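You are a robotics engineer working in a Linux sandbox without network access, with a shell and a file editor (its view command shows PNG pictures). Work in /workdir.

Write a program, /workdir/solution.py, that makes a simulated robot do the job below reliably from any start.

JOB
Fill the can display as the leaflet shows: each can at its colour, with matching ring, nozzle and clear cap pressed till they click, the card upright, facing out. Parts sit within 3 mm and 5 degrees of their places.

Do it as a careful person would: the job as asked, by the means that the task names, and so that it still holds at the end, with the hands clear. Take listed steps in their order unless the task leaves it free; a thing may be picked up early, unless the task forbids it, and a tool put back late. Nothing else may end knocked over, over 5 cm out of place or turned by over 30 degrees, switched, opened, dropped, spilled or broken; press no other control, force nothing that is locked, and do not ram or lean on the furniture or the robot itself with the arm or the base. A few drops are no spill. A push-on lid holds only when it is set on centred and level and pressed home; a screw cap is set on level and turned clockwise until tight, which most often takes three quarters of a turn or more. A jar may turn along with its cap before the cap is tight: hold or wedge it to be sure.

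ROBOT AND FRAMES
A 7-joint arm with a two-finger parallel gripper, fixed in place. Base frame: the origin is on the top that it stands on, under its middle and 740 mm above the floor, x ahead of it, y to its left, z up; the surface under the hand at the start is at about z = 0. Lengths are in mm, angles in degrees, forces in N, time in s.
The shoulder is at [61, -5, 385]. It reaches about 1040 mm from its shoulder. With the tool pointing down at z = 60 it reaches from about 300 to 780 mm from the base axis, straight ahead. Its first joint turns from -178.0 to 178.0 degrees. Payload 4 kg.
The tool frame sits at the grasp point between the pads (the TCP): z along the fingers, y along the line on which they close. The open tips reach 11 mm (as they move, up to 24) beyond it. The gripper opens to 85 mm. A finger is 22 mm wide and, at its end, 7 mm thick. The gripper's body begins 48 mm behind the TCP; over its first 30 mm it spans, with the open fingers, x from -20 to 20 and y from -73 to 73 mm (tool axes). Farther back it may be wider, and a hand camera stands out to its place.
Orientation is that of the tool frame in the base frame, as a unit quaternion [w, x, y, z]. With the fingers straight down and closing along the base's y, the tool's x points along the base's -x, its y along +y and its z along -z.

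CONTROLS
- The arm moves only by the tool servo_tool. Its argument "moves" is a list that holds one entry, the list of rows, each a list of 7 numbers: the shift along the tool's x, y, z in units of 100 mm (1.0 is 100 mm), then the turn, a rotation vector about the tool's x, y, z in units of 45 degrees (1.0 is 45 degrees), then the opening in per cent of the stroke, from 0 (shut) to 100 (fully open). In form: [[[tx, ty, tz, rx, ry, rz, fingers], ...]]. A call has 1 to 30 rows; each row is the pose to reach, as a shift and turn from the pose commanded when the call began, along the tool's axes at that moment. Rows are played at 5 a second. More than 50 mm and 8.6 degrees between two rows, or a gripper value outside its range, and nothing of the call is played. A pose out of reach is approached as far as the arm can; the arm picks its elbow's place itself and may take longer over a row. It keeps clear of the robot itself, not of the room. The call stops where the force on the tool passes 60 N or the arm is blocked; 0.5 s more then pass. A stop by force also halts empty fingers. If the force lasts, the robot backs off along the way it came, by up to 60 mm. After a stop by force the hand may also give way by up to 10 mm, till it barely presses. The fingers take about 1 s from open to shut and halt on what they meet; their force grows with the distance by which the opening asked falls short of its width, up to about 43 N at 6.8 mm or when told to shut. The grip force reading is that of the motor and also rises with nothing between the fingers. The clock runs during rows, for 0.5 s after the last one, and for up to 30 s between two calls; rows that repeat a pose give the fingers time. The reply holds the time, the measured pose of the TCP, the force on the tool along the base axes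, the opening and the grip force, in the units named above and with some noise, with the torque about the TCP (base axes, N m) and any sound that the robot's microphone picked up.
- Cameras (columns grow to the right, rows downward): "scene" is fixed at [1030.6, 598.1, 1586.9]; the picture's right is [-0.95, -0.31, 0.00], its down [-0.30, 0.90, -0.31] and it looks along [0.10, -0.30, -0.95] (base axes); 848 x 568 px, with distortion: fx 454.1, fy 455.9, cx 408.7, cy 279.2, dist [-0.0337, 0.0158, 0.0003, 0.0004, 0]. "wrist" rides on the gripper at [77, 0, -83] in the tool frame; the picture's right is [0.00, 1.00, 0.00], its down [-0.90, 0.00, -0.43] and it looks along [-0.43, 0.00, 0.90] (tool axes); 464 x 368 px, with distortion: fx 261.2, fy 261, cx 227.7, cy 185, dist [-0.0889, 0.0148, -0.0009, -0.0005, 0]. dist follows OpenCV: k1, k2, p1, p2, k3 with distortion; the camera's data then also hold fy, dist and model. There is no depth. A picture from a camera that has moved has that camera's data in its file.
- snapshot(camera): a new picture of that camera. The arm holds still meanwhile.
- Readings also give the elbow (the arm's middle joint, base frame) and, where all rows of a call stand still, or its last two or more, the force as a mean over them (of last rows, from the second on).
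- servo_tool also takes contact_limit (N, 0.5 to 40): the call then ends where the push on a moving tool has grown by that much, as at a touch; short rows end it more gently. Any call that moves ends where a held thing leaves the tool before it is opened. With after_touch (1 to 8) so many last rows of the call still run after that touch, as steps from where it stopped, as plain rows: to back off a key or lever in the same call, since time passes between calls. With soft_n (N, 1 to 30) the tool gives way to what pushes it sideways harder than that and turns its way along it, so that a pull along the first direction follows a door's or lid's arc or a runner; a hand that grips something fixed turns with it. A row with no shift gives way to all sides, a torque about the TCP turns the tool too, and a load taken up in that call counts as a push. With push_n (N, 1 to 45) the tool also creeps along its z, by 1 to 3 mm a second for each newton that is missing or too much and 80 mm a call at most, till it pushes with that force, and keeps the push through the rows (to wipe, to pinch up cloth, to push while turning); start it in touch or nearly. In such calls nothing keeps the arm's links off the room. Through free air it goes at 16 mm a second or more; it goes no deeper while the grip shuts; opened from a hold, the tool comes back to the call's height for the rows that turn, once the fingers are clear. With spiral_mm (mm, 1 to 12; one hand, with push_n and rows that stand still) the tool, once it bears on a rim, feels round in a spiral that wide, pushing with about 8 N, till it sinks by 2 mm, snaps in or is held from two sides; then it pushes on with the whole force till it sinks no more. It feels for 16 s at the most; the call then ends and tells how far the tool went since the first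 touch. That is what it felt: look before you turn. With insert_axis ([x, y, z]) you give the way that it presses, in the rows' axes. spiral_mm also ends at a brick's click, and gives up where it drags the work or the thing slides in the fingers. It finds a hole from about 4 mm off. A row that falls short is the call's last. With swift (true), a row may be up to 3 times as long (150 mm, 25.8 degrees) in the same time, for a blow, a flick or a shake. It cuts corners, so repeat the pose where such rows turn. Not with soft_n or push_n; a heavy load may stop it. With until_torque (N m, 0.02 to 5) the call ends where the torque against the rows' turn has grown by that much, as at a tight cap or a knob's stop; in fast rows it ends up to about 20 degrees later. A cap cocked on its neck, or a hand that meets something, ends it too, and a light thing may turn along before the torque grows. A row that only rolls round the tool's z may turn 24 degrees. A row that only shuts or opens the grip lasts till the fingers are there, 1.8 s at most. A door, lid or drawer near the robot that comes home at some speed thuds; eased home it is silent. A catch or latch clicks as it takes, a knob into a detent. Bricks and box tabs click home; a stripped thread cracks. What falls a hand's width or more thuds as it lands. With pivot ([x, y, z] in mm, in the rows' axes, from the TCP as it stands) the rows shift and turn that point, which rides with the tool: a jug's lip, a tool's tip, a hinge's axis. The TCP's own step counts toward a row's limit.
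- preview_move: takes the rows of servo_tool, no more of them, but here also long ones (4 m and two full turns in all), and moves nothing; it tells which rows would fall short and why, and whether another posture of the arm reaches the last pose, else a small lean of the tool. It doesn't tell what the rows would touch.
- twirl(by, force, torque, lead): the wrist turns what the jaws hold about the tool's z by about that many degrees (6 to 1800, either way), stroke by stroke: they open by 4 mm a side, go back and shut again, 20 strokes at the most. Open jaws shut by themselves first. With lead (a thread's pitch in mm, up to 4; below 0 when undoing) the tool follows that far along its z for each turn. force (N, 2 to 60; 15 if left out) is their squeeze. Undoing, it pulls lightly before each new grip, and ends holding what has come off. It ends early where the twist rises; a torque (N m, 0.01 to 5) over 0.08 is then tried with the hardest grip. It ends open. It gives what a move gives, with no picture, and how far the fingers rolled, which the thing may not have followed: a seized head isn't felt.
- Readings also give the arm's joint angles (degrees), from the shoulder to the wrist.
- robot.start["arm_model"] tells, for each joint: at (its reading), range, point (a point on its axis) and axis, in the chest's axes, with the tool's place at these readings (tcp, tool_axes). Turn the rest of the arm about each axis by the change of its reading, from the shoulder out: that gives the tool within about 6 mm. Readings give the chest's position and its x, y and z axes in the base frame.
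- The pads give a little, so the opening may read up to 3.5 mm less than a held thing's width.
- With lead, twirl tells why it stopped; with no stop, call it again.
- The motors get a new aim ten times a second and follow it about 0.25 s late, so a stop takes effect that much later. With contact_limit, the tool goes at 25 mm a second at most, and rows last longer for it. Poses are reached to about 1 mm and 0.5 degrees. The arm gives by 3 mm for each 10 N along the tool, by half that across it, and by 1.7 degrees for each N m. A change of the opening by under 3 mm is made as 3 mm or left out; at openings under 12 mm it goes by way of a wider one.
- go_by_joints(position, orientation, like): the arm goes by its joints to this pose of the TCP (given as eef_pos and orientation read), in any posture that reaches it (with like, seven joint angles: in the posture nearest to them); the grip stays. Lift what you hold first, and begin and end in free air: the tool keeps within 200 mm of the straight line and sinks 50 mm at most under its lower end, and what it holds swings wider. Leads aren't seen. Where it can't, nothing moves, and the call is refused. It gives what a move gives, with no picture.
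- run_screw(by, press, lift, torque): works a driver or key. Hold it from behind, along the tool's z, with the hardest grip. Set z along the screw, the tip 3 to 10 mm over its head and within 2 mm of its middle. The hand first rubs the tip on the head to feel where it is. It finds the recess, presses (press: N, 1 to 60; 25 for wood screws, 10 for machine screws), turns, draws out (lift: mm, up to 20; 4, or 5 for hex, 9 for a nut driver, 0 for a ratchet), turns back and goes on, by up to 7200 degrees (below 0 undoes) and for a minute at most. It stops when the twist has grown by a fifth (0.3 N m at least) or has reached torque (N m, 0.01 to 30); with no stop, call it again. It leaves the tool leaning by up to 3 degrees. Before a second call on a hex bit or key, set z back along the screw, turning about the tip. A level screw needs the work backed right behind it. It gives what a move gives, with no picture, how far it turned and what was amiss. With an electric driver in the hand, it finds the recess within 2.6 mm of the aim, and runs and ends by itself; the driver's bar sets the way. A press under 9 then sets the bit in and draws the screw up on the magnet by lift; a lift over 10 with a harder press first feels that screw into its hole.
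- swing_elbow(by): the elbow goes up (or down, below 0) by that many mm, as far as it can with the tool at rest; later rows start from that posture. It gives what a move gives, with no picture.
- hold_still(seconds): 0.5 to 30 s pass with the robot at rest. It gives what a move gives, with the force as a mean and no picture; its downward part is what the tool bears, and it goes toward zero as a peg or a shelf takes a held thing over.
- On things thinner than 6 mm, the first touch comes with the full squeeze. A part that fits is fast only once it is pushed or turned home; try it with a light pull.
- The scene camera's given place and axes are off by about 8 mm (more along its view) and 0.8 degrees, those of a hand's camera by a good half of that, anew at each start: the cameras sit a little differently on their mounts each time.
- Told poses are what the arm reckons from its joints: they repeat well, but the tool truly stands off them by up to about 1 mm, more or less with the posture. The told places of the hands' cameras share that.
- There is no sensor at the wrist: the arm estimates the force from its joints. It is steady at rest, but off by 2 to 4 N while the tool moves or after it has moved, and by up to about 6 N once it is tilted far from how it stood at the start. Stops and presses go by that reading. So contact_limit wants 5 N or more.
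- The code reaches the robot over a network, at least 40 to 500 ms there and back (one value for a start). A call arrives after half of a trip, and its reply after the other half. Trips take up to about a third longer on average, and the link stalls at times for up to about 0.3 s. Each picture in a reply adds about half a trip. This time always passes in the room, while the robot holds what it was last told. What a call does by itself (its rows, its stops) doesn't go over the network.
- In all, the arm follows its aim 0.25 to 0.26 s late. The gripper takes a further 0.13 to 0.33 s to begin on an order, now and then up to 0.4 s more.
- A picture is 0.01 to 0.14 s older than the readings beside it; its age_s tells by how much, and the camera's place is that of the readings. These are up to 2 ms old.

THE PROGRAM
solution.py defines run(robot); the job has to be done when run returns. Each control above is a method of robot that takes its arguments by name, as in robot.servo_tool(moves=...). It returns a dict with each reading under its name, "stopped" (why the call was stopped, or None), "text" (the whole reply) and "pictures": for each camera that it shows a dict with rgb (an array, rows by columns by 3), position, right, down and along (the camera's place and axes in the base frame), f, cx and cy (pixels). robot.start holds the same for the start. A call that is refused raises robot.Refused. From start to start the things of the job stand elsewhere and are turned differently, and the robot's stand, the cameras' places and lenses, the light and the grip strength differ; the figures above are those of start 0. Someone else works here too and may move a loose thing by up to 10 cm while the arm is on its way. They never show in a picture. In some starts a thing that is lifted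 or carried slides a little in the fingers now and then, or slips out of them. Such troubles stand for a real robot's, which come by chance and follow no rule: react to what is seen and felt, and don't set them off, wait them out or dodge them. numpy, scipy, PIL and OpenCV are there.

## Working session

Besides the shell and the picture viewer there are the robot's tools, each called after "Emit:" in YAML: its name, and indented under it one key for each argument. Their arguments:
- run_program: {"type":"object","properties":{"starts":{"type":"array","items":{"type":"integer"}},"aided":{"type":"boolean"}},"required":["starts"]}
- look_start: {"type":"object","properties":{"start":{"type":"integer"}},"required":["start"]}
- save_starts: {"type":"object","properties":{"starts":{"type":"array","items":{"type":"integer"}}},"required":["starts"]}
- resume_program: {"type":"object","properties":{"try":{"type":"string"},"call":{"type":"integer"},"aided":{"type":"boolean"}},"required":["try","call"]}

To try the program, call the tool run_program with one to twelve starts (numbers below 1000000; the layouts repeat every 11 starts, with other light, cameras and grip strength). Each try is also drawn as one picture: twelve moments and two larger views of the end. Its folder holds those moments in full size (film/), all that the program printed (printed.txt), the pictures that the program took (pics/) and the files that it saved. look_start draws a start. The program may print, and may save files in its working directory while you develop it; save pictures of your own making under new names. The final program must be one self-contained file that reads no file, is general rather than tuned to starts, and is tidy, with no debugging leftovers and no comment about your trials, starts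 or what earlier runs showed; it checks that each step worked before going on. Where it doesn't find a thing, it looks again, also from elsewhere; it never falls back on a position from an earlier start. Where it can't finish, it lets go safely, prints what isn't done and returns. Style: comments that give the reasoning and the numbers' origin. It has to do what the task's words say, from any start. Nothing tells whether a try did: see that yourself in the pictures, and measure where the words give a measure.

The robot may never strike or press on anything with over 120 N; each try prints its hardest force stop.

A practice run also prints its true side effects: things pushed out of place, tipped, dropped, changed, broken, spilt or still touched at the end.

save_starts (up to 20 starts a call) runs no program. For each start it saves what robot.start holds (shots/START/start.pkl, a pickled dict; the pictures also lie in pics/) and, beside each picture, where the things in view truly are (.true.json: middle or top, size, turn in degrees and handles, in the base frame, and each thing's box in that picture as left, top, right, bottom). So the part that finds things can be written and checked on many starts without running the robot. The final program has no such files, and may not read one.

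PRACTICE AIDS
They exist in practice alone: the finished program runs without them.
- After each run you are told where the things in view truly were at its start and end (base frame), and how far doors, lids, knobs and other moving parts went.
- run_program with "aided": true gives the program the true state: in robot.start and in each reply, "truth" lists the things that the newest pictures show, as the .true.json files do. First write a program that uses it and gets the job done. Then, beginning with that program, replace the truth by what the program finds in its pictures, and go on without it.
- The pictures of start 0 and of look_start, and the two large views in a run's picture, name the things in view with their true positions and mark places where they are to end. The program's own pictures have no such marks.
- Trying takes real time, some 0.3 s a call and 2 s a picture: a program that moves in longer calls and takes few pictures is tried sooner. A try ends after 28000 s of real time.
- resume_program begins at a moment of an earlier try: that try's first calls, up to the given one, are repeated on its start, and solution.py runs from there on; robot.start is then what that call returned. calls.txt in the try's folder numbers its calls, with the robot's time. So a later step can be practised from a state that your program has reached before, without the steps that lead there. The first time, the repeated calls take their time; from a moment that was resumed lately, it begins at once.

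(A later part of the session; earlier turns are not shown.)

```bash
cd /workdir/my; cat src/h_*.py
```

```text
# ----------------------------------------------------------------------------------- the job

HOVER = 45          # a carried part arrives this far above where it would first touch
# Where a part rests on its mate instead of going in, these offsets are tried in turn. A ring has
# the least play, 1.3 mm all round, so the offsets are that far apart.
PECKS = [(0, 0), (0, 0)] + [(r * np.cos(a), r * np.sin(a)) for r, turn in ((1.6, 0), (3, .5))
                            for a in (np.array([0, 3, 1, 4, 2, 5]) + turn) * np.pi / 3]
# Overview pictures as (bearing, the camera's distance from the base axis, its height, its pitch outwards).
SWEEP = ([(b, 450, 520, 15) for b in (3, -25, -53)] + [(b, 390, 520, -15) for b in (-63, -30, 3, 36, 69)]
         + [(b, 450, 520, 15) for b in (80, 55, 30)])


class Job:
    def __init__(self, robot):
        self.scene = Scene()
        self.arm = Arm(robot, self.scene)
        self.planner = Planner(self.arm)
        self.holder_shows = None

    # -- looking

    def look_at(self, place, distance, count, subject=(), earlier=(), side=(0, 0, 0)):
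        views = []
        for _ in range(count):
            self.arm.travel(self.planner.vantage(place, distance, [*earlier, *views], subject, side))
            views.append(self.arm.look())
        return views

    def glance(self, *how, **more):
        """Like look_at, but a place that is out of the camera's reach just gives no pictures."""
        try:
            return self.look_at(*how, **more)
        except Dropped:
            raise
        except Trouble:
            return []

    def sweep(self):
        """Pictures of the whole table. Only the room straight ahead is known to be free, so the arm
        first swings there; from then on the hand stays well inside what it has seen to be table."""
        arm, views, seen = self.arm, [], None
        arm.rise(max(400 - arm.T[2, 3], 0))
        x, y, _ = arm.T[:3, 3] - SHOULDER
        arm.travel(arm.joints - np.degrees(np.arctan2(y, x)) * np.eye(7)[0])
        for bearing, out, height, pitch in SWEEP:
            eye = SHOULDER * X + cylindrical(out, np.radians(bearing), height)
            if seen is None or abs(bearing) < 10 or cv2.pointPolygonTest(seen, tuple(eye[:2]), True) > 125:
                axes = downward(bearing + 180, -pitch - 25.5)
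                arm.travel(easiest(pose(eye - axes @ CAMERA[:3, 3], axes))[0])
                views.append(arm.look())
                seen = cv2.convexHull(self.scene.bare_table(views))
        return views

    def survey(self):
        scene, arm = self.scene, self.arm
        arm.fingers(STROKE)
        views = self.sweep()
        scene.find_table(views)
        # A guess that has stood up to further looks needs less merit.
        for enough in (1.1, .95, .8, .65):
            count, found = len(views), scene.find_leaflet(views) > enough
            if not found:
                views += self.glance(scene.leaflet.centre, 480, 2, [scene.leaflet], views, -.3 * scene.leaflet.T[:3, 1])
            for place in self.search_places(arm.T[:3, 3]):
                if sum(view.shows(place, 750) for view in views) < 2:
                    views += self.glance(place, 480, 1, earlier=views)
            if len(views) > count:
                scene.find_table(views)
            if found:
                break
        else:
            raise Trouble('the leaflet, which stands in the way of the arm, cannot be made out')
        arm.unknown_below = 140             # the cans are the next tallest
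        if not scene.find(scene.holder, views):
            views += self.search(scene.holder)
        views += self.look_at(scene.holder.centre, 290, 4, [scene.holder])
        scene.calibrate(views)
        scene.fit([scene.leaflet], views, 3 * SLIDE)
        scene.find_boards(views)
        # Most parts stand on or near the boards. Whatever else seems to be a part gets two close looks too.
        for board in scene.boards:
            views += self.look_at(board.centre, 330, 2)
        for _ in range(2):
            scene.find_parts(views)
            count = len(views)
            for part in scene.known([scene.leaflet, scene.holder]):
                close = [view for view in views if view.shows(part.centre, 450)]
                views += self.look_at(part.centre, 300, 2 - len(close), scene.parts, close)
            if len(views) == count:
                break
        for part in scene.parts[:4] + [scene.card]:
            if part.T is None:
                self.search(part)
        scene.fixtures.append(Thing("card's stand", scene.card.T, (100, 26, 18)))
        arm.unknown_below = 0

    def search_places(self, near):
        """Places to look at, one picture's width apart over the table, the nearest first."""
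        places = chart_points(0, step=220).reshape(-1, 3)
        places = places[(self.scene.inside_table(places) > 20) & (norm(places - SHOULDER * X, axis=1) < 950)]
        places = [p for p in places if min(t.distance(p[None] + Z)[0] for t in self.scene.known() + ROBOT) > 0]
        return sorted(places, key=lambda p: norm(p - near))

    def search(self, thing):
        """Look round the place where a thing was last, then ever further off, till the latest pictures
        show it. Further rounds look from other sides, and give places where it was missed another chance."""
        scene = self.scene
        near = np.array([520., 0, 0]) if thing.last_seen is None else thing.last_seen
        for side in cylindrical(.1, np.radians([0, 135, 270]), 0):
            views = []
            for place in [near] + self.search_places(near):
                fresh = self.glance(place, 340, 2 + (place is near), side=side)
                views = views[-4:] + fresh
                if fresh and scene.find(thing, views):
                    return views
            thing.missed_at = []
        raise Halt(f'the {thing.name} is nowhere to be seen')

    def has_left(self, part, views):
        """Whether a part's place looks empty. Shade can feign that, so it is believed once for each place."""
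        if any(norm(part.centre - place) < 5 for place in part.alarms) or not self.scene.gone(part, views):
            return False
        part.alarms.append(part.centre)
        return True

    def examine(self, part):
        """Measure a loose part from two sides; from two more if it shows faintly or does not stand.
        Return the pictures, and whether they bear it out."""
        scene, views, needed = self.scene, [], part.evident

        def look_twice(within):
            places = part.centre + np.outer([-1, 0, 1], part.T[:3, 0]) * (part.size[0] - part.width) / 3
            for side in (.4, -.4):
                views.extend(self.glance(places, 165 + part.height / 2, 1, [part], views, side * part.telling))
            if not views:
                return 0
            scene.locate(part, views, part.centre, within, part.T)
            return scene.presence(part, views)[0]

        present = look_twice(8 + part.height / 10)
        if present > needed / 2 and (present < needed or part.toppled and part.round):
            look_twice(8)
            needed *= .75 if part.round else 1          # the card never shows faintly
        scene.right_way_up(part, views)
        present = scene.presence(part, views)[0] * scene.painted(part, views)
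        return views, present > needed and not self.has_left(part, views)

    def inspect(self, part):
        """Make sure where a part is. Anything near it that has gone from its place is found again too,
        since it may now stand in the hand's way."""
        scene, part.missed_at = self.scene, []
        for _ in range(4):
            if part.T is None:
                self.search(part)
            part.last_seen = part.centre
            views, there = self.examine(part)
            if there:
                scene.settle(part, views)
                part.along = part.T[:3, 0]
                gone = [p for p in scene.known([part, scene.leaflet]) if not p.seated and scene.gone(p, views)]
                for other in gone:
                    self.find_again(other, views)
                if not gone or not self.has_left(part, self.look_at(part.centre, 200, 1, [part])):
                    return views
            part.missed_at.append(part.last_seen)
            scene.find(part, views)
        raise Trouble(f'the {part.name} cannot be made out')

    def find_again(self, thing, views):
        thing.last_seen = thing.centre
        if not self.scene.find(thing, views):
            self.search(thing)

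    # -- taking

    def check_place(self, part, views):
        """Take one more picture of a part that the hand is coming to, and fit it afresh."""
        views.append(self.arm.look())
        before = part.T
        self.scene.fit([part], views, [1.5, 1.5, 0, 0, 0, 1.5], doubt=[2, 2, 0, 0, 0, 2])
        if norm(part.T[:3, 3] - before[:3, 3]) > 5 or self.has_left(part, views[-1:]):
            part.T = before
            raise Trouble(f'the {part.name} is no longer where it was')

    def pick(self, part):
        """Take a part and lift it. Tell whether it may go straight to its place."""
        arm, scene = self.arm, self.scene
        arm.fingers(STROKE)
        self.inspect(part)
        if part is scene.card:
            self.stand_card()
        _, tool, above = self.planner.take(part)
        if tool is None:
            raise Trouble(f'the hand finds no room to take the {part.name}')
        relative, may_insert = inv(part.T) @ tool, not part.needs_standing
        arm.fingers(part.width + 2 * PLAY)
        arm.travel(above)
        top, views = arm.T[2, 3], []
        try:
            self.check_place(part, views)
            arm.reach(shifted(part.T @ relative, (top - tool[2, 3]) * Z))
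            if arm.feel(part.T @ relative) and arm.T[2, 3] > tool[2, 3] + 2:
                part.shunned.append(tool)
                raise Trouble(f'the fingers met something beside the {part.name}')
            self.check_place(part, views)
            arm.reach(part.T @ relative)
            arm.take(part)
        except Trouble:
            arm.rise(top - arm.T[2, 3])
            raise
        bottom = apply(arm.T @ arm.grip, part.skin())[:, 2].min()
        tops = [t.top for t in scene.known([scene.leaflet]) if t.distance(arm.T[None, :3, 3])[0] < 150]
        arm.rise(max(max(tops, default=0) + 20 - bottom, 60))
        return may_insert

    # -- a card that has fallen over

    def stand_card(self):
        """Lying flat, the card can't be taken by its faces, and a grip from edge to edge would spoil it. So
        it is slid to a side of the holder, which the cans make heavy enough, and tipped up against that."""
        card = self.scene.card
        for _ in range(15):
            if not card.toppled:
                return
            if not card.lying:
                self.lay_card_down()
            else:
                place, way = self.planner.tipping_place()
                along, _, across = apply(inv(place), card.centre[None])[0]
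                turn = (heading_of(place) - heading_of(card.T) + 180) % 360 - 180
                if abs(turn) > 8:
                    way = self.planner.turning_way(place)
                if abs(turn) > 8 and norm(way) < 16:
                    self.turn_card(np.clip(turn, -120, 120))
                elif abs(turn) > 8 or abs(along) > 12 or not 0 < across < 48:
                    self.drag_card(way)
                else:
                    self.tip_card_up(place @ pose(along * X))
            self.arm.fingers(STROKE)
            self.check_display(self.inspect(card), None)
        raise Trouble('the card could not be stood up')

    def set_fingertips(self, paths, opening):
        """Feel the fingertips down at the start of the easiest of these paths. Return the hand's poses along
        it, at the height that was felt."""
        arm, paths = self.arm, paths @ pose(-fingertip(opening) * Z)
        cost, joints = self.planner.path_costs(np.hstack([shifted(paths[:, :1], 60 * Z), shifted(paths, 12 * Z)]),
                                               opening, ignore=[self.scene.card])
        if not np.isfinite(cost.min()):
            raise Trouble('the hand finds no room at the card')
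        path = paths[cost.argmin()]
        arm.fingers(opening)
        arm.travel(joints[cost.argmin(), 0])
        self.check_place(self.scene.card, [])
        arm.reach(shifted(path[0], 20 * Z))
        arm.feel(shifted(path[0], -12 * Z))
        return shifted(path, (arm.T - path[0])[2, 3] * Z)

    def drag_card(self, way):
        """The pads grip its face better than the table does."""
        card, share = self.scene.card, np.linspace(0, 1, 8)
        heading, lean = grid(HEADINGS, [5, 20, 35])
        axes = downward(heading[:, None], lean[:, None] * (1 - share) + 5 * share)
        path = self.set_fingertips(pose(card.centre + np.outer(share, way), axes), 20)
        self.arm.follow(path[1:], step=7, rest=3, push_n=TOUCH)
        self.arm.rise(60)
        card.T = shifted(card.T, way + (2 - card.centre[2]) * Z)

    def turn_card(self, by):
        """The fingers stand on either side of it without gripping, which gives it 13 degrees of slack."""
        card = self.scene.card
        headings = heading_of(card.T) + np.add.outer([0, 180], np.linspace(0, by + 13 * np.sign(by), 10))
        path = self.set_fingertips(pose(card.centre, downward(headings)), card.height + 7)
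        self.arm.follow(shifted(path, 1.5 * Z), rest=3)
        self.arm.rise(60)
        card.T = pose(card.centre, about(Z, by)) @ shifted(card.T, -card.centre)

    def tip_card_up(self, place):
        """The sides of the fingertips push its lower edge against the holder, and swing its upper edge round
        that, on a circle that is tight enough to pin it with 6 N. On a 4 mm edge that would not hold for long.
        So one finger leads and lifts the edge, while the other stays down and then takes over with its flank."""
        arm, card, out = self.arm, self.scene.card, place[:3, 2]
        angle = np.radians(np.r_[0, 0, 0, 0:14:2.7, 13.5, 13.5, 18:91:4.5])
        across, up = 58.5 * np.cos(angle) + 2.5 * np.sin(angle), 65 * np.sin(angle) - 1
        across[:2], up[0] = [((apply(card.T, card.skin()) - place[:3, 3]) @ out).max() + 9, 68], 0
        lead, drop = np.interp(np.arange(len(angle)), [8, 10], [4, -4]), np.clip(up - 1, 0, 13)
        # The fingertips are 22 mm wide and 57 mm apart, so a degree's turn parts them by a millimetre.
        tips = place[:3, 3] + np.outer(across + 2 + 11, out) + np.outer(up - drop / 2, Z)
        axes = about(Z, lead) @ about(out, drop) @ downward(heading_of(place) + np.array([[90], [-90]]))
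        arm.follow(self.set_fingertips(pose(tips, axes), 50)[1:], step=8, rest=2)
        arm.follow([shifted(arm.aim, 10 * out), shifted(arm.aim, 10 * out + 40 * Z)])
        card.T = on_surface((place[:3, 3] + 2 * out) * [1, 1, 0], heading_of(place))

    def lay_card_down(self):
        """It stands on its head, so it is pushed over, away from the holder."""
        arm, card = self.arm, self.scene.card
        away = card.T[:3, 1] * np.sign(card.T[:3, 1] @ (card.centre - self.scene.holder.centre))
        tips = card.centre + (26 + fingertip(0)) * Z + np.outer([-22, 20], away)
        paths = pose(tips, downward(HEADINGS)[:, None])
        cost, joints = self.planner.path_costs(np.hstack([shifted(paths[:, :1], 60 * Z), paths]), 0, ignore=[card])
        if not np.isfinite(cost.min()):
            raise Trouble('the hand finds no room at the card')
        arm.fingers(0)
        arm.travel(joints[cost.argmin(), 0])
        arm.follow(paths[cost.argmin()], step=10)
        arm.rise(60)
        card.last_seen, card.T = (card.centre + 40 * away) * [1, 1, 0], None

    # -- putting

    def check_grip(self, view):
        """See whether the part has slid or swung between the pads. What lies behind it can feign
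        that, so the same must show again from higher up, against another background. Only coloured
        parts show well enough in the hand; for the others it is left to feel."""
        arm = self.arm
        if arm.load is self.scene.card:
            return self.check_card_grip(view)
        grip = self.seen_grip(view) if arm.load.colour else arm.grip
        if not np.allclose(grip, arm.grip):
            arm.rise(35)
            again = self.seen_grip(arm.look())
            if norm(apply(again - grip, arm.load.skin()), axis=1).mean() < 1.5 + arm.load.height / 40:
                arm.grip, view.held[0].T = again, view.tool @ again

    def check_card_grip(self, view):
        """Measure where the card is along its length, if it hangs straight under the camera."""
        arm, held = self.arm, view.held[0]
        if abs(arm.grip[0, 2]) < .1:
            shifts = np.arange(-9, 9, .25)
            poses = held.T @ pose(np.outer(shifts, X))
            scores = view.match(held.ends, inv(view.T) @ poses, BLURS[1], view.unhidden(hand=False), True)
            held.T = poses[(scores - abs(shifts) / 2).argmax()]
            arm.grip = inv(view.tool) @ held.T

    def seen_grip(self, view):
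        """A picture from one side tells a slide, a shift and a swing apart poorly, so each further freedom
        must pay for itself with a clearly better match. Of a small part it can only tell a slide."""
        held = view.held[0]
        axes = view.tool[:3, :3] @ about(Y, np.degrees(np.arctan2(*view.tool[2, [0, 2]])))      # z is up
        score = self.scene.scorer([held], [view])
        slides = shifted(held.T, np.outer(np.linspace(-1, .5, 46) * min(held.height / 2, 20), axes[:, 2]))
        poses = [held.T, slides[score(slides, .5).argmax()]]
        for swing in (0, 3) if held.height > 30 else ():
            self.scene.fit([held], [view], [2, 0, 3, 0, swing, 0], axes)
            poses.append(held.T)
            held.T = poses[0]
        scores = score(np.array(poses), 1)
        self.report_grip(poses, scores[None], view)
        return inv(view.tool) @ poses[(scores / [1, 1.15, 1.3, 1.42][:len(poses)]).argmax()]

    def report_grip(self, *a):
        pass

    def check_display(self, views, pocket):
        """Measure the holder, and the can that a part is to go on. Tell whether it is about where it was."""
        scene = self.scene
        before = scene.holder.T
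        scene.fit(scene.display(), views, 2 * SLIDE)
        present, visible = scene.presence(scene.holder, views[-1:], scene.holder.outline)
        if visible > .1 and present < self.holder_shows:
            self.find_again(scene.holder, views[-1:])
            if abs(scene.holder.T - before).max() < 3:
                self.holder_shows = present - .1        # a false alarm
            return False
        if abs(scene.holder.T - before)[:3, 3].max() > 8 or norm(turn_between(before, scene.holder.T)) > 3:
            return False
        if pocket and scene.stack(pocket):
            scene.fit(scene.stack(pocket), views, [1, 1, 0, 0, 0, 0], doubt=[.6, .6, 0, 0, 0, 0])
        return True

    def hand_for(self, goal):
        """The hand pose, nearest to the present one, that holds the load at a goal."""
        arm = self.arm
        if arm.load.round:
            turn = goal[:3, :3].T @ (arm.aim @ arm.grip)[:3, :3]
            goal = goal @ pose(axes=about(Z, np.degrees(np.arctan2(turn[1, 0] - turn[0, 1], turn[0, 0] + turn[1, 1]))))
        return goal @ inv(arm.grip)

    def deliver(self, part, may_insert):
        """Bring the part in the hand home if this grip allows it, else to where it can be taken anew."""
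        arm = self.arm
        for _ in range(6):
            home, tool, above = self.planner.bring(part, arm.grip, may_insert)
            goal = tool @ arm.grip
            arm.travel(above)
            view = arm.look()
            self.check_grip(view)
            if norm(turn_between(self.hand_for(goal), tool)) > 8:
                continue
            if not home:
                self.set_down(part, goal)
                may_insert = True
            else:
                in_holder = inv(self.scene.home(part)) @ goal
                if self.check_display([view], part.pocket):
                    may_insert = self.insert(part, in_holder, view)
            if not arm.load:
                return
        raise Trouble(f'the {part.name} could not be brought to its place')

    def set_down(self, part, goal):
        arm = self.arm
        arm.reach(shifted(self.hand_for(goal), 12 * Z))
        arm.feel(shifted(self.hand_for(goal), -6 * Z))
        if part is self.scene.card:
            return self.regrip_card(goal[2, 3])
        arm.release()
        arm.rise(part.top - arm.T[2, 3] + 50)

    def regrip_card(self, floor):
        """Only an upright hand fits between the caps. So the card is stood on its edge, where the
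        half-open fingers keep it from falling while the hand rights itself about them."""
        arm, card = self.arm, self.scene.card
        arm.release(5)
        card.T = on_surface([*card.T[:2, 3], floor], heading_of(card.T))
        arm.reach(card.T @ inv(upright_grip(card, arm.grip)))
        arm.take(card)
        arm.rise(60)

    def insert(self, part, in_holder, first_view):
        """Feel the part into its place and leave it there. Return False if it will not go in with
        this grip; if the holder has moved, the part just stays in the hand."""
        arm, scene, views = self.arm, self.scene, [first_view]
        clicks, lift = arm.clicks, (part.entry + 12) * Z
        for peck in PECKS if part.round else PECKS[:3]:
            arm.reach(shifted(self.hand_for(scene.home(part) @ in_holder), lift))
            views.append(arm.look())
            self.check_grip(views[-1])
            if not self.check_display(views, part.pocket):
                arm.rise(HOVER)
                return True
            # A touch may shift the holder, so only the next picture counts after it.
            views, home = [], scene.home(part)
            tool = shifted(self.hand_for(home @ in_holder), home[:3, :2] @ peck)
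            arm.reach(shifted(tool, lift))
            if part.round or self.lead_card_in(tool):
                arm.feel(shifted(tool, -7 * Z))
            is_in = arm.T[2, 3] - tool[2, 3] < part.engaged
            fast = arm.clicks > clicks or is_in and (not part.snaps or arm.press(22))
            if fast or arm.T[2, 3] - tool[2, 3] < min(part.engaged, 5):
                self.leave(part, fast)
                return True
            arm.reach(shifted(tool, lift))
        arm.rise(HOVER)
        return False

    def lead_card_in(self, tool):
        """The slot is only 1.4 mm longer than the card, and chamfered only along its sides. So the card is
        tipped, one corner goes in well short of the slot's end and slides up to it, and the other follows."""
        arm = self.arm

        def tipped(along, lift):
            return tool @ arm.grip @ pose([along, 0, lift], about(Y, 4)) @ inv(arm.grip)

        arm.reach(tipped(-2.5, 22))
        if arm.feel(tipped(-2.5, 9.5)):
            return False
        arm.feel(tipped(1, 9.5))
        return not arm.feel(tipped(.7, 3))

    def leave(self, part, fast):
        """Let go of a part that is in its place, and make sure that it is."""
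        arm, scene = self.arm, self.scene
        arm.release()
        part.T = scene.home(part)
        part.sunk, part.along = max(scene.holder.height - part.seat_z, 0), part.T[:3, 0]
        arm.rise(max(part.top - arm.T[2, 3] + 45, 50))
        if not fast:
            self.press_home(part)
        part.seated = True
        views = [arm.look()]
        self.check_display(views, part.pocket)
        if not part.snaps and (scene.gone(part, views) or part is scene.card and not self.card_is_home()):
            part.seated = False
            raise Trouble(f'the {part.name} did not stay in its place')

    def card_is_home(self):
        """Look at the card from in front, and measure how deep and how level it stands in its slot."""
        scene, card = self.scene, self.scene.card
        views = self.look_at(card.centre, 220, 2, [card], side=-.6 * card.T[:3, 1])
        scene.fit(scene.display(), views, 2 * SLIDE)
        home = scene.home(card)
        scene.fit([card], views, [1.5, .7, 3, 1.5, 2, 0], home[:3, :3])
        scene.face_card(views)
        lean, tilt, yaw = abs(turn_between(home, card.T))
        return (scene.presence(card, views)[0] > card.evident and (card.T - home)[2, 3] < 3
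                and tilt < 2.5 and max(lean, yaw) < 6)

    def press_home(self, part):
        """A weak grip slides on a part before it clicks; then the fingertips press on its top instead."""
        arm = self.arm
        opening = 25 if isinstance(part, Ring) else 0       # astride the valve cup, or together
        arm.fingers(opening)
        heading = np.degrees(np.arctan2(arm.T[1, 1], arm.T[0, 1])) - 90
        tool = pose(part.T[:3, 3] + (part.height + fingertip(opening)) * Z, downward(heading))
        clicks = arm.clicks
        arm.reach(shifted(tool, 30 * Z))
        arm.reach(shifted(tool, 12 * Z))
        there = arm.feel(shifted(tool, -7 * Z))
        clicked = arm.clicks > clicks or there and arm.press(35)
        arm.rise(50)
        arm.fingers(STROKE)
        if not (there or clicked):
            part.last_seen, part.T = part.centre * [1, 1, 0], None
            raise Trouble(f'the {part.name} fell off its can')
        if not clicked:
            raise Trouble(f'the {part.name} did not click')

    # -- the whole

    def fit_part(self, part):
        # In its place the holder has a presence of 0.9 or more; pushed along its length, of up to 0.8.
        may_insert, self.holder_shows = True, .82
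        for _ in range(7):
            try:
                if not self.arm.load:
                    may_insert = self.pick(part)
                self.deliver(part, may_insert)
            except Trouble as trouble:
                print(f'{trouble}; trying again')
            if part.seated:
                return
        raise Trouble(f'the {part.name} could not be fitted')

    def fill(self):
        scene = self.scene
        self.survey()
        for kind in (Can, Ring, Nozzle, Cap, Card):
            # The nearest first, since the hand leans over them to reach the farther ones.
            parts = sorted((p for p in scene.parts if isinstance(p, kind)),
                           key=lambda p: np.inf if p.T is None else norm((p.centre - SHOULDER)[:2]))
            for part, pocket in zip(parts, COLOURS):
                if kind in (Nozzle, Cap):
                    part.pocket = pocket
                self.fit_part(part)

    def withdraw(self):
        """Put down what is still in the hand, and lift the hand clear of everything."""
        arm = self.arm
        if arm.load:
            _, tool, above = self.planner.bring(arm.load, arm.grip, False)
            arm.travel(above)
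            arm.feel(shifted(tool, -7 * Z))
            arm.release()
        arm.rise(max(280 - arm.T[2, 3], 0))


def run(robot):
    job = Job(robot)
    try:
        job.fill()
    except (Trouble, Halt, robot.Refused) as trouble:
        print(f'Stopped: {trouble}.')
    try:
        job.withdraw()
    except (Trouble, Halt, robot.Refused) as trouble:
        print(f'The hand may not be clear: {trouble}.')
    left = [part.name for part in job.scene.parts if not part.seated]
    print('Not done: ' + ', '.join(left) + '.' if left else 'The display is filled.')
```

```bash
cd /workdir/my; cat src/g_*.py
```

```text
# ------------------------------------------------------------------------- choosing hand poses

PLAY = 8            # between each open finger and a part: several times the error of a fit


def crowding(gap):
    """The cost of passing a thing by this gap."""
    return np.where(gap > 2.5, 3 * np.maximum(1 - gap / 20, 0) ** 2, np.inf)


def firmness(part, grip):
    """How much of the part's wall the pads (22 by 37 mm) bear on, as a share of what is needed."""
    x, _, z = np.moveaxis(apply(grip, np.outer(np.linspace(*part.wall, 60), Z)), -1, 0)
    tip = fingertip(part.width)
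    borne = (part.wall[1] - part.wall[0]) * ((abs(x) < 10.5) & (z < tip) & (z > tip - 37)).mean(-1)
    return np.minimum(borne / part.bearing, 1)


def unfitness(part, grip):
    """The cost of bringing a part home in a grip. A push would twist it out of a scant one, and a deep
    grip of the card brings the hand too near the caps."""
    firm = firmness(part, grip)
    return 15 * np.maximum(.85 - firm, 0) * part.snaps + 30 * (firm > .6) * (not part.round)


def grips(part):
    """The ways to hold a part, as its poses in the tool frame, and what each costs. The hand may
    lean about the line of closing, and the pads may bear nearer their tips or corners."""
    hold, lean, depth, side = grid(part.holds, np.arange(-180, 180, 10), [-1, .5, 2, 4, 6.5, 10, 15], [0, -3, 3, -6, 6])
    axes = downward(0, lean)
    offset = np.stack([side, 0 * side, depth - fingertip(part.width)], -1)
    held = inv(pose(np.outer(hold, Z) + (axes @ offset[..., None])[..., 0], axes))
    firm, body = firmness(part, held), hand_balls(part.width)[-15:]
    fits = (firm > .35) & ((part.distance(body[:, :3], held) - body[:, 3]).min(1) > 5)
    held, cost = held[fits], (3 * (1 - firm) + .03 * abs(side) + .3 * (hold != part.holds[0]))[fits]
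    if part.round:
        return held, cost
    return np.vstack([held, held @ pose(axes=about(Z, 180))]), np.tile(cost, 2)


def upright_grip(card, grip):
    """The card held by the middle of its upper edge, facing the same way as in this grip."""
    tool = pose((card.height + fingertip(card.width) - 14) * Z, downward(180 * (grip[1, 1] < 0)))
    return inv(tool)


class Planner:
    """Chooses where the hand should stand to look at, take or put a thing."""

    def __init__(self, arm):
        self.arm, self.scene = arm, arm.scene
        # Where a part may be brought, each with the cost of the further handling that it leaves.
        self.goals = [(self.seat_poses, 0), (self.standing_poses, 4), (self.lying_poses, 12)]

    def vantage(self, place, distance, earlier, subject, side):
        """A posture from which the camera sees a place, or several at once: from another side than in the
        earlier views, or from the side asked for."""
        places = np.reshape(place, (-1, 1, 1, 3))
        place = places.mean((0, 1, 2))
        heading, pitch, scale = grid(HEADINGS, [12, 25, 38, 50], [1, 1.25, 1.6])
        axes = downward(heading, pitch - 18)
        # The place is to show a little above the picture's middle, clear of the fingers.
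        sight = axes @ about(-Y, 18) @ Z
        eyes = place - sight * (distance * scale)[:, None]
        joints, cost = easiest(pose(eyes - axes @ CAMERA[:3, 3], axes))
        cost = cost / 2 + 2 * (scale - 1) + abs(pitch - 30) / 40 + abs(joints - self.arm.joints).max(1) / 120
        cost += 8 * sight @ side
        for view in earlier:
            other = (place - view.T[:3, 3]) / norm(place - view.T[:3, 3])
            cost += 4 * np.maximum(1 - norm(sight - other, axis=1) / .7, 0)
        if len(subject) == 1:
            cost += [3 * (not subject[0].shows_from(eye)) for eye in eyes]
        rays = places + (eyes[:, None] - places) * np.linspace(.1, 1, 19)[:, None]
        for thing in self.scene.known(subject):
            cost += .3 * np.clip(12 - thing.distance(rays).min((0, 2)), 0, 15)
        usable = np.flatnonzero(np.isfinite(cost))
        if len(usable):
            cost[usable] += crowding((self.arm.clearance(joints[usable]) - 20) / 2)
        if not np.isfinite(cost).any():
            raise Trouble('no place to look from')
        return joints[np.nanargmin(cost)]

    def rough_costs(self, part, T, tools):
        """What hand poses at a part in pose T cost by their lean and by the arm's posture alone. The
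        fingertips' corners must stay above the part's lowest point."""
        lean, sideways = angle_from_up(-tools[..., :3, 2]), abs(tools[..., 2, 1])
        corners = tools[..., 2, 3] + fingertip(part.width) * tools[..., 2, 2] - 10 * abs(tools[..., 2, 0])
        cost = np.full(lean.shape, np.inf)
        usable = (lean < 66) & (sideways < .4) & (corners > apply(T, part.skin())[:, 2].min())
        if usable.any():
            cost[usable] = easiest(tools[usable])[1] + (lean[usable] / 40) ** 2 + 3 * sideways[usable]
        return cost

    def path_costs(self, paths, opening, **surroundings):
        """What each of these series of hand poses costs in strain and crowding, and its postures."""
        both = postures(paths)
        strains = strain(both).max(1)
        joints = both[np.arange(len(both)), :, strains.argmin(1)]
        cost = strains.min(1) / 2 + abs(np.diff(joints, axis=1)).max((1, 2)) / 60
        usable = np.isfinite(cost)
        cost[~usable] = np.inf
        if usable.any():
            gaps = self.arm.clearance(joints[usable].reshape(-1, 7), opening, False, **surroundings)
            cost[usable] += crowding(gaps.reshape(usable.sum(), -1).min(1))
        return cost, joints

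    def best_pose(self, part, tools, rough, rise, play, **surroundings):
        """Of these hand poses at a part, the cheapest that can also be come to from straight above."""
        tools, rough = tools[np.argsort(rough)[:48]], np.sort(rough)[:48]
        column = shifted(tools[:, None], np.outer([0, 12, 30, rise / 2, rise], Z))
        cost, joints = self.path_costs(column, part.width + 2 * play, **surroundings)
        cost += rough
        usable = np.flatnonzero(np.isfinite(cost))
        if not len(usable):
            return np.inf, None, None
        cost[usable] += crowding(self.arm.clearance(joints[usable, 0], part.width, False, **surroundings)) / 2
        return cost.min(), tools[cost.argmin()], joints[cost.argmin(), -1]

    def surroundings(self, part, T):
        """What counts as being in the way of the hand at a part in pose T. On a can the fingers come
        close to what is under the part, and need only stay above the part's underside."""
        under = [p for p in self.scene.parts if p.seated and norm((p.centre - T[:3, 3])[:2]) < 25 and T[2, 3] > 90]
        return dict(ignore=[part] + under, floor=T[2, 3] if under else 0)

    def take_poses(self, part):
        """The part's frame turned every way that makes no difference, beginning with its y level."""
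        if not part.round:
            return part.T[None]
        up = part.T[2, :3]
        return part.T @ pose(axes=about(Z, HEADINGS + np.degrees(np.arctan2(up[1], up[0]))))

    def seat_poses(self, part):
        """The poses in which the part is home. The card may lean out a little in its slot, which takes
        the hand away from the caps."""
        turns = about(Z, HEADINGS) if part.round else about(X, [0, 4])
        return self.scene.home(part) @ pose(part.short * Z, turns)

    def from_front(self, places):
        return norm(places - apply(self.scene.holder.T, -130 * Y[None]), axis=1)

    def spare_places(self, part, radius):
        """A few free, flat spots within easy reach, well apart, and their bearings from the arm."""
        places = chart_points(0, step=20).reshape(-1, 3)
        places[:, 2] = self.scene.floor(places)
        room = np.min([t.distance(places + 15 * Z) for t in self.scene.obstacles([part])]
                      + [self.scene.inside_table(places)], 0)
        footprint = cylindrical(radius + 30, np.radians(HEADINGS), 0)
        flat = (self.scene.floor(places[:, None] + footprint) == places[:, 2:]).all(1)
        x, y, _ = (places - SHOULDER).T
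        merit = np.minimum(room, 150) - np.maximum(abs(np.hypot(x, y) - 520) - 80, 0)
        # The card has only a scant grip for the rest of its way, so that should be short.
        merit -= (.03 if part.round else .6) * self.from_front(places)
        merit -= 2000 * (~flat | (room < radius + 25) | (x < 130))
        chosen = []
        while len(chosen) < 3 and merit.max() > -1000:
            chosen.append(merit.argmax())
            merit[norm(places - places[chosen[-1]], axis=1) < 130] = -np.inf
        if not chosen:
            raise Trouble(f'there is no free spot for the {part.name}')
        return places[chosen, None], np.degrees(np.arctan2(y, x))[chosen, None]

    def standing_poses(self, part):
        """The card stands in the arm's own plane, where the hand rights itself by the wrist's bend alone."""
        places, bearings = self.spare_places(part, min(part.size[0] / 2, 40))
        return on_surface(places, bearings + (HEADINGS if part.round else [0, 180])).reshape(-1, 4, 4)

    def lying_poses(self, part):
        """The ways to lay a part down from which it is best stood up."""
        places, bearings = self.spare_places(part, part.height / 2)
        poses = on_surface(places + part.width / 2 * Z, bearings + np.arange(0, 360, 90)).reshape(-1, 4, 4)
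        poses, trial, costs = poses @ pose(-part.height / 2 * X, about(Y, 90)), copy.copy(part), []
        for trial.T in poses:
            costs.append(self.take(trial, self.goals[:2])[0])
        poses = poses[np.argsort(costs)[:np.isfinite(costs).sum().clip(1, 3)]]
        return np.vstack([poses, poses @ pose(axes=about(Z, 180))])

    def put(self, part, goal, poses, grip):
        """Cost, hand pose and posture above it for bringing a part in this grip to one of a goal's poses."""
        tools = poses @ inv(grip)
        rough = self.rough_costs(part, poses[0], tools)
        if goal == self.seat_poses:
            rough += unfitness(part, grip)
        elif not part.round:
            rough += self.put(part, self.seat_poses, self.seat_poses(part), upright_grip(part, grip))[0]
            rough += self.from_front(poses[:, :3, 3]) / 100
        return self.best_pose(part, tools, rough, part.entry + HOVER, 6, **self.surroundings(part, poses[0]))

    def bring(self, part, grip, may_insert):
        """Whether a part in this grip is best brought straight home, the hand pose for putting it,
        and the posture above that."""
        best = np.inf, False, None, None
        for goal, extra in self.goals[not may_insert:2 + part.round]:
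            if extra < best[0]:
                cost, tool, above = self.put(part, goal, goal(part), grip)
                if cost + extra < best[0]:
                    best = cost + extra, goal == self.seat_poses, tool, above
        if best[2] is not None:
            return best[1:]
        # It sits too badly in the fingers for any of these, so it is just lowered till something touches.
        places, bearings = self.spare_places(part, part.height / 2)
        depth = max(apply(grip, part.skin())[:, 2].max(), fingertip(part.width))
        tools = pose(places + depth * Z, downward(bearings + HEADINGS)).reshape(-1, 4, 4)
        joints, cost = easiest(shifted(tools, HOVER * Z))
        return False, tools[cost.argmin()], joints[cost.argmin()]

    def take(self, part, goals=None):
        """The cost, the hand pose at which to take a part, and the posture above it: chosen together
        with the pose for putting it, since the grip is the same for both."""
        held, weakness = grips(part)
        tools = self.take_poses(part) @ inv(held)[:, None]
        rough = self.rough_costs(part, part.T, tools)
        for tool in part.shunned:
            rough += 3 * (abs(tools[..., :3, :3] - tool[:3, :3]).max((-1, -2)) < .45)
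        usable = np.flatnonzero(np.isfinite(rough.min(1)))
        best = np.inf, None, None
        for goal, extra in goals or self.goals[part.needs_standing:2 + part.round]:
            if extra >= best[0] or not len(usable):
                break
            poses = goal(part)
            turned = self.rough_costs(part, poses[0], poses @ inv(held[usable])[:, None]).min(1)
            turned += unfitness(part, held[usable]) * (goal == self.seat_poses)
            bounds = extra + weakness[usable] + rough[usable].min(1) + turned
            for bound, i in sorted(zip(bounds, usable))[:100]:
                if bound >= best[0]:
                    break
                rise = max(part.top - tools[i, rough[i].argmin(), 2, 3] + 45, 50)
                cost, tool, joints = self.best_pose(part, tools[i], rough[i], rise,
                                                    PLAY, **self.surroundings(part, part.T))
                cost += extra + weakness[i]
                if cost < best[0]:
                    cost += self.put(part, goal, poses, held[i])[0]
                if cost < best[0]:
                    best = cost, tool, joints
        return best

    def flat_room(self, places):
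        """The gap between low places and the things on the table, or its edge."""
        scene = self.scene
        gaps = [thing.distance(places * [1, 1, 0] + 15 * Z) for thing in scene.obstacles(scene.parts)]
        return np.min(gaps + [scene.inside_table(places)], 0)

    def slide(self, goals, costs):
        """Which of these poses of the flat card, each with its own cost, it is best slid to, and the first
        straight leg of the way: one corner will do to get round the holder or a board."""
        card = self.scene.card
        ends = apply(goals, card.pivot * Z[None])
        rims = (apply(goals, rectangle(0, 32.5, 110, 65, 0, (4, 2))[:, [0, 2, 1]]) - ends)[:, None]
        corners = np.vstack([card.centre, chart_points(0, card.centre[:2], (400, 400), 50).reshape(-1, 3)])
        corners = corners[np.r_[True, np.isfinite(easiest(pose(corners[1:] + 30 * Z, downward(0)))[1])]]

        def leg(*stops):
            # 1 for each 100 mm, and far more for running into a board's side or a thing, or off the table.
            a, b = np.broadcast_arrays(*stops, ends)[:2]
            middles = np.linspace(a, b, 16)
            way = middles[..., None, :] + rims
            climbs = (np.diff(self.scene.floor(way), axis=0) > 0).any(-1) & (self.scene.floor(middles[:-1]) == 0)
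            gaps = self.flat_room(way).min(-1)
            hits = np.maximum(np.clip(gaps[:1] - 1, -12, 3) - gaps, 0).max(0)
            return norm((b - a)[..., :2], axis=-1) / 100 + 3 * climbs.sum(0) + 5 * hits

        total = costs[:, None] + leg(card.centre, corners) + leg(corners, ends) + np.arange(len(corners)).clip(0, 1)
        if not total.min() < 60:
            raise Trouble('the fallen card is hemmed in')
        best, corner = np.unravel_index(total.argmin(), total.shape)
        return best, ((corners[corner] if corner else ends[best, 0]) - card.centre) * [1, 1, 0]

    def tipping_place(self):
        """The best pose for the flat card with its lower edge against the holder, and the next leg of its way
        to just short of that."""
        scene, card, holder = self.scene, self.scene.card, self.scene.holder
        # The holder's sides, anticlockwise from its blue end: only at these places do the cans leave room for the hand.
        sides = np.array([pose(axes=about(Z, 90 * i)) @ pose([holder.size[i % 2] / 2, along, 2])
                          for i, alongs in enumerate([[-25], [], [25], range(-105, 106, 35)]) for along in alongs])
        places = holder.T @ sides @ pose(axes=about(Y, 90) @ about(Z, 90 * np.sign(card.T[2, 1])))
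        # The card, and the fingertips beyond it, need bare table. Off the holder's middle, a push would turn it.
        needed = apply(places, np.vstack([rectangle(0, 42, 116, 68, 0, (4, 2)),
                                          rectangle(0, 95, 70, 36, 0, (3, 1))])[:, [0, 2, 1]])
        costs = 8 * ((scene.floor(needed) > 0) | (self.flat_room(needed) < 0)).sum(1) + abs(sides[:, :2, 3]).min(1) / 100
        costs += 2 * (places[:, :3, 0] @ card.T[:3, 0] < .95)
        tips = apply(places, np.outer([100, 42, 15], Z)) + np.outer([35, 35, 78], Z)
        headings = [[heading_of(place) + side] for place in places for side in (90, -90)]
        costs += self.path_costs(pose(tips.repeat(2, 0), downward(headings)), 50, ignore=[card])[0].reshape(-1, 2).min(1)
        best, way = self.slide(places @ pose(8 * Z), costs)
        return places[best], way

    def turning_way(self, place):
        """The next leg of the flat card's way to where it has level room to be turned, not far from a place."""
        card = self.scene.card
        shifts = chart_points(0, (0, 0), (300, 300), 15).reshape(-1, 3)
        yards = (card.centre + shifts)[:, None] + cylindrical(68, np.radians(HEADINGS), 0)
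        costs = 8 * ((np.ptp(self.scene.floor(yards), axis=1) > 0) + 5 * (self.flat_room(yards).min(1) < 0))
        costs = costs + norm(card.centre + shifts - place[:3, 3], axis=1) / 200 + shifts.any(1)
        near = np.argsort(costs + norm(shifts, axis=1) / 100)[:90:3]
        return self.slide(shifted(card.T, shifts[near]), costs[near])[1]
```

```bash
cd /workdir/my; cat src/f_*.py src/c_*.py
```

```text
# ------------------------------------------------------------------------------------ moving

STROKE = 85
TOUCH = 7           # the force estimate is off by up to 4 N in motion, so a touch must be firmer than that
BERTH = 45          # the room that the arm leaves round things on its way


class Dropped(Trouble):
    """The part is no longer between the fingers."""


class Arm:
    """Moves the robot, clear of all that the scene holds. T is the tool's measured pose and aim the
    commanded one; the load is the part in the fingers, and grip its pose in the tool frame."""

    def __init__(self, robot, scene):
        self.robot, self.scene = robot, scene
        self.load = self.grip = None
        self.asked = 100
        self.clicks = 0
        self.unknown_below = 290        # until they are found, things may reach as high as the leaflet
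        self.note(robot.start)

    def note(self, reply, aim=None):
        w, *xyz = reply['orientation']
        self.T = pose(reply['eef_pos'], Rotation.from_quat([*xyz, w]).as_matrix())
        self.aim = self.T if aim is None or reply.get('stopped') else aim
        self.joints, self.opening = np.array(reply['joint angles']), reply['opening']
        self.force = np.array(reply.get('mean force', reply['force']))
        self.clicks += any(sound in str(reply.get('heard')) for sound in ('snap', 'click'))
        # The pads give by up to 3.5 mm.
        if self.load and self.opening < max(self.load.width - 4, self.load.width * .4):
            part, self.load = self.load, None
            part.last_seen, part.along = self.T[:3, 3] * [1, 1, 0], (self.T @ self.grip)[:3, 0]
            raise Dropped(f'the {part.name} slipped out of the fingers')
        return reply.get('stopped')

    def look(self):
        view = View(self.scene.camera, self.robot.snapshot(camera='wrist')['pictures']['wrist'], self.opening)
        if self.load:
            held = copy.copy(self.load)
            held.T = view.tool @ self.grip
            view.held = [held]
        return view

    # -- room

    def clearance(self, joints, opening=None, loaded=True, ignore=(), floor=0):
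        """The least gap between the arm, in each of these postures, and anything else."""
        balls = hand_balls(self.opening if opening is None else opening)
        if loaded and self.load:
            balls = np.vstack([balls, np.c_[apply(self.grip, self.load.balls()[:, :3]), self.load.balls()[:, 3]]])
        tools, elbows, wrists = forward(joints)
        forearm = np.stack([wrists + (elbows - wrists) * k for k in (0, .25, .5)], 1)
        centres = np.concatenate([apply(tools, balls[:, :3]), forearm], 1)
        radii = np.r_[balls[:, 3], [52] * 3]
        below = [centres[..., 2] - max(floor, self.unknown_below)] + [b.distance(centres) for b in self.scene.boards]
        gaps = np.min(below, 0) - radii
        # The height of a surface is known far better than the place of a thing.
        gaps = np.minimum(gaps * 8, gaps + 14)
        if self.scene.table is not None:
            gaps = np.minimum(gaps, self.scene.inside_room(centres) - radii)
        low, high = centres.min((0, 1)), centres.max((0, 1))
        for thing in self.scene.obstacles(ignore):
            if norm(thing.centre - thing.centre.clip(low, high)) < norm(thing.size) + 52 + BERTH:
                gaps = np.minimum(gaps, thing.distance(centres) - radii)
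        return gaps.min(1)

    def raised(self, joints):
        """The posture itself and higher ones like it, drawn in where the arm is too short."""
        T = forward(joints)[0]
        inward = (SHOULDER - T[:3, 3]) * [1, 1, 0]
        result = [joints]
        for rise in (50, 120, 200, 300):
            options = postures(shifted(T, rise * Z + np.outer([0, .08, .16, .25, -.2, -.5], inward)))
            for pair in options:
                change = np.nan_to_num(abs(pair - joints).max(1), nan=np.inf)
                if change.min() < 100:
                    result.append(pair[change.argmin()])
                    break
        return result

    def route(self, goal):
        """The shortest chain of straight joint moves that keeps its berth, less near its two ends."""
        ends = np.array([self.joints, goal])
        end_places, end_gaps = forward(ends)[0][:, :3, 3], self.clearance(ends)
        nodes = self.raised(self.joints), self.raised(goal)
        checked = {}

        def lack(a, b):
            key = a.tobytes(), b.tobytes()
            if key not in checked:
                path = np.linspace(a, b, int(abs(b - a).max() / 2.5) + 2)
                away = norm(forward(path)[0][:, None, :3, 3] - end_places, axis=-1)
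                wanted = np.minimum((end_gaps * .8 + away * .2).min(1), BERTH)
                gaps = self.clearance(path)
                checked[key] = np.inf if gaps.min() < min(5, end_gaps.min() - 2) else (wanted - gaps).max()
            return checked[key]

        # With the upper arm upright and the forearm level, the hand is above everything.
        hubs = ends.copy()
        hubs[:, 1:4] = 5, 0, 85
        chains = [[self.joints] + [a] * (i > 0) + list(hubs[via]) + [b] * (j > 0) + [goal]
                  for (i, a), (j, b) in itertools.product(*map(enumerate, nodes)) for via in ([], [0], [1], [0, 1])]
        chains.sort(key=lambda chain: (abs(np.diff(chain, axis=0)).max(1) + 25).sum())
        best, least = None, np.inf
        for chain in chains:
            worst = max(lack(a, b) for a, b in zip(chain, chain[1:]))
            if worst < least:
                best, least = chain, worst
            if least <= 0:
                break
        if best is None:
            raise Trouble('no clear way for the arm')
        return best

    # -- moves

    def travel(self, goal):
        """Go to a posture, round whatever is in the way."""
        chain = self.route(goal)
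        for a, b in zip(chain, chain[1:]):
            self.swing(a, b)

    def swing(self, start, end):
        """Make a straight joint move. go_by_joints refuses one whose arc is too wide or too deep, or takes
        a way of its own, so such a move is halved. The servo, which picks the elbow's place itself, stands
        in for short moves only."""
        poses = forward(np.linspace(start, end, 9))[0]
        places, (*xyz, w) = poses[:, :3, 3], Rotation.from_matrix(poses[-1, :3, :3]).as_quat().tolist()
        arc = places - np.linspace(places[0], places[-1], 9)
        halve = norm(arc, axis=1).max() > 100 or places[:, 2].min() < places[[0, -1], 2].min() - 30
        try:
            stopped = halve or self.note(self.robot.go_by_joints(
                position=places[-1].tolist(), orientation=[w, *xyz], like=end.tolist()), poses[-1])
        except self.robot.Refused:
            halve = abs(end - start).max() > 20
            stopped = halve or self.follow(poses[1:])
        if halve:
            self.swing(start, (start + end) / 2)
            self.swing((start + end) / 2, end)
        elif norm(self.force) > 20 or 'force' in str(stopped) or 'blocked' in str(stopped):
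            raise Halt('the arm ran into something')
        elif stopped or norm(self.T[:3, 3] - places[-1]) > 25:
            raise Trouble('the arm did not get through')

    def play(self, poses, **options):
        rows = [[*(inv(self.aim) @ T)[:3, 3] / 100, *turn_between(self.aim, T) / 45, self.asked] for T in poses]
        return self.note(self.robot.servo_tool(moves=[np.array(rows).tolist()], **options), poses[-1])

    def follow(self, corners, step=40, rest=1, **options):
        """Go along straight lines through poses, and rest there for some rows as the motors catch up."""
        poses = []
        for a, b in zip([self.aim, *corners], corners):
            shift, turn = b[:3, 3] - a[:3, 3], turn_between(a, b)
            count = int(max(norm(shift) / step, norm(turn) / 7)) + 1
            poses += [pose(a[:3, 3] + shift * k, a[:3, :3] @ spin(turn * k)) for k in np.arange(1, count + 1) / count]
        while len(poses) + rest > 30:
            stopped = self.play(poses[:20], **options)
            if stopped:
                return stopped
            poses = poses[20:]
        return self.play(poses + poses[-1:] * rest, **options)

    def reach(self, T):
        """Go straight to a pose. Each new aim is missed by up to 0.5 mm along each axis, at random,
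        so only a larger miss is worth correcting."""
        start, rest = self.aim, self.force
        for _ in range(3):
            stopped = self.follow([T], step=25, rest=2)
            if abs(self.T - T)[:3, 3].max() < 1 and norm(turn_between(self.T, T)) < 1:
                return
            self.aim = self.T
            if stopped or norm(self.force - rest) > TOUCH + 2:
                self.follow([start], step=25)
                raise Trouble('the hand met something on its way')
        if norm((self.T - T)[:3, 3]) > 4:
            raise Trouble('the hand fell short of its place')

    def rise(self, by):
        self.follow([shifted(self.aim, by * Z)], step=25)

    def feel(self, T):
        """Move slowly to a pose, and tell whether something was touched on the way."""
        start = self.aim
        touched = bool(self.follow([T], step=4, rest=2, contact_limit=TOUCH))
        if touched:
            # The aim stays on the line, as far along as the tool got.
            way = (T - start)[:3, 3]
            self.aim = pose(start[:3, 3] + way * (way @ (self.T - start)[:3, 3]) / (way @ way), T[:3, :3])
        return touched

    def press(self, force):
        """Push straight down till a click or that force, then take the load off. Tell if it clicked."""
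        clicks = self.clicks
        self.play([self.aim] * 3)
        start, rest = self.aim, self.force[2]
        while self.clicks == clicks and self.force[2] - rest < force and self.aim[2, 3] > start[2, 3] - 30:
            # The arm gives 1 mm for 1.7 N, and partly sideways, which would drag the light holder along.
            sideways = (.7 * (start - self.T)[:2, 3]).clip(-1, 1)
            if self.play([shifted(self.aim, [*sideways, -2.5])] * 3):
                break
        self.play([shifted(start, (self.T - start)[2, 3] * Z)] * 3)
        return self.clicks > clicks

    def fingers(self, opening):
        self.asked = min(100 * opening / STROKE, 100)
        self.play([self.aim] * 2)

    def take(self, part):
        """Shut the fingers on a part where the scene has it."""
        self.fingers(0)
        if not max(part.width - 4, part.width * .4) < self.opening < part.width + 3:
            self.fingers(part.width + 2 * PLAY)
            raise Trouble(f'the fingers did not close on the {part.name}')
        self.load, self.grip = part, squared(inv(self.T) @ part.T, part)
        part.T, part.sunk = None, 0

    def release(self, play=6):
        part, self.load = self.load, None
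        part.T = self.T @ self.grip
        self.fingers(part.width + 2 * play)


def squared(grip, part):
    """A part's pose in the tool frame, as flat pads leave it: in the middle and square to them."""
    pitch = np.degrees(np.arctan2(grip[0, 2], grip[2, 2]))
    facing = 180 * (not part.round and grip[1, 1] < 0)
    return pose(grip[:3, 3] * [1, 0, 1], about(Y, pitch) @ about(Z, facing))


# ------------------------------------------------------------------------- the arm as a model
# Links and ranges are those of robot.start['arm_model'], set out for the arm standing straight up.

SHOULDER = np.array([60, 0, 384.8])
UPPER_ARM, FOREARM, WRIST_TO_TCP = 420.8, 314.4, 309.5
JOINT_AXES = (Z, Y, -Z, Y, -Z, Y, -Z)
# The first two joints keep the arm in front, since the robot's mast stands behind the shoulder.
JOINT_LOW = np.array([-97, -8, -170, 8, -168, -112, -168])
JOINT_HIGH = np.array([97, 122, 170, 141, 168, 112, 168])
CAMERA = pose([77, 0, -83.7], about(-Y, 25.5) @ about(Z, 90))
# The plate that carries the arm, the foot under it and the arm's first link, as the wrist camera shows them.
ROBOT = [Thing('plate', pose([15, 47, 68]), (214, 340, 37)), Thing('foot', pose(), (224, 224, 68)),
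         Thing('column', pose([60, 0, 0]), (96, 96, 440))]


def forward(joints):
    """The tool's pose, and the places of the elbow and the wrist."""
    axes, chain = np.eye(3), []
    for i, axis in enumerate(JOINT_AXES):
        axes = axes @ about(axis, joints[..., i])
        chain.append(axes[..., 2])
    elbow = SHOULDER + UPPER_ARM * chain[1]
    wrist = elbow + FOREARM * chain[3]
    return pose(wrist + WRIST_TO_TCP * chain[5], axes @ about(Z, 180)), elbow, wrist


def postures(T):
    """The two sets of joint angles (the wrist bent either way) that reach a pose with the elbow
    straight up, or NaN. They stand along the last axis but one."""
    x, y, z = np.moveaxis(T[..., :3, 3] - WRIST_TO_TCP * T[..., :3, 2] - SHOULDER, -1, 0)
    cosine = (x * x + y * y + z * z - UPPER_ARM ** 2 - FOREARM ** 2) / (2 * UPPER_ARM * FOREARM)
    bend = np.arccos(np.clip(cosine, -1, 1))
    pitch = np.arctan2(np.hypot(x, y), z) - np.arctan2(np.sin(bend), UPPER_ARM / FOREARM + np.cos(bend))
    swing, pitch, bend = np.degrees([np.arctan2(y, x), pitch, bend])
    rest = about(-Y, pitch + bend) @ about(-Z, swing) @ T[..., :3, :3] @ about(Z, 180)
    twist = -np.degrees(np.arctan2(rest[..., 1, 2], rest[..., 0, 2]))
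    roll = -np.degrees(np.arctan2(rest[..., 2, 1], -rest[..., 2, 0]))
    one = np.stack([swing, pitch, 0 * x, bend, twist, angle_from_up(rest[..., 2]), roll], -1)
    both = np.stack([one, one * [1, 1, 1, 1, 1, -1, 1] + [0, 0, 0, 0, 180, 0, 180]], -2)
    both = (both + 180) % 360 - 180
    both[((both < JOINT_LOW) | (both > JOINT_HIGH)).any(-1)] = np.nan
    return both


def strain(joints):
    """A cost for postures near a joint's end or a singularity, where straight moves and the force
    estimate go wrong. About 1 is worth avoiding; unreachable is infinite."""
    to_end = np.minimum(joints - JOINT_LOW, JOINT_HIGH - joints)
    cost = (np.maximum(1 - to_end / [20, 12, 20, 16, 40, 15, 40], 0) ** 2).sum(-1) * 2
    cost += np.maximum(1 - abs(joints[..., 5]) / 20, 0) + abs(joints[..., [4, 6]]).sum(-1) / 600
    return np.nan_to_num(cost, nan=np.inf, posinf=np.inf)


def easiest(T):
    """The least strained posture for each pose, and its strain."""
    both = postures(T)
    cost = strain(both)
    return np.take_along_axis(both, cost.argmin(-1)[..., None, None], -2)[..., 0, :], cost.min(-1)


def knuckle(opening):
    """The y and z of a finger's inner joint: it rides on a 57.5 mm link from (13.2, -77.5) and lies
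    7.5 mm outside the pad. The fingertip is 44.5 mm further along z."""
    y = opening / 2 + 7.5
    return y, (57.5 ** 2 - (y - 13.2) ** 2) ** .5 - 77.5


def fingertip(opening):
    return knuckle(opening)[1] + 44.5


def hand_balls(opening, pads=True):
    """The hand as balls (x, y, z, radius) in the tool frame."""
    y, z = knuckle(opening)
    swing = np.arctan2(z + 77.5, y - 13.2) - np.radians(55)
    elbow = np.array([30.6, -83.5]) + 31.7 * np.array([np.cos(swing), np.sin(swing)])
    joint = np.array([y + 18, z - 6.5])
    finger = [(x, *p, 8) for p in np.linspace(joint, elbow, 5) for x in (-5.5, 5.5)]
    finger += [(x, *p, 6) for p in np.linspace([y, z], [13.2, -77.5], 3)[:2] for x in (-13.5, 0, 13.5)]
    finger += [(x, y + 8, z + 2, 8) for x in (-5.5, 5.5)]
    if pads:
        finger += [(x, y - 7.5 + r, z + dz, r) for r, dz in ((3.5, 41), (4, 33), (5.5, 24), (6.5, 14))
                   for x in (r - 11, 0, 11 - r)]
    finger = np.array(finger)
    body = [(0, -22, -72, 22), (0, 22, -72, 22), (0, 0, -72, 24), (0, -48, -85, 16), (0, 48, -85, 16),
            (0, 0, -100, 40), (0, 0, -130, 42), (0, 0, -165, 47), (0, 0, -210, 47), (0, 0, -260, 50),
            (-38, 0, -102, 26), (82, 0, -101, 22), (58, 0, -115, 20),        # plug and camera
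            (56, -26, -153, 28), (56, 26, -153, 28)]                         # the arm's own camera bar
    return np.vstack([finger, finger * [1, -1, 1, 1], body])
```

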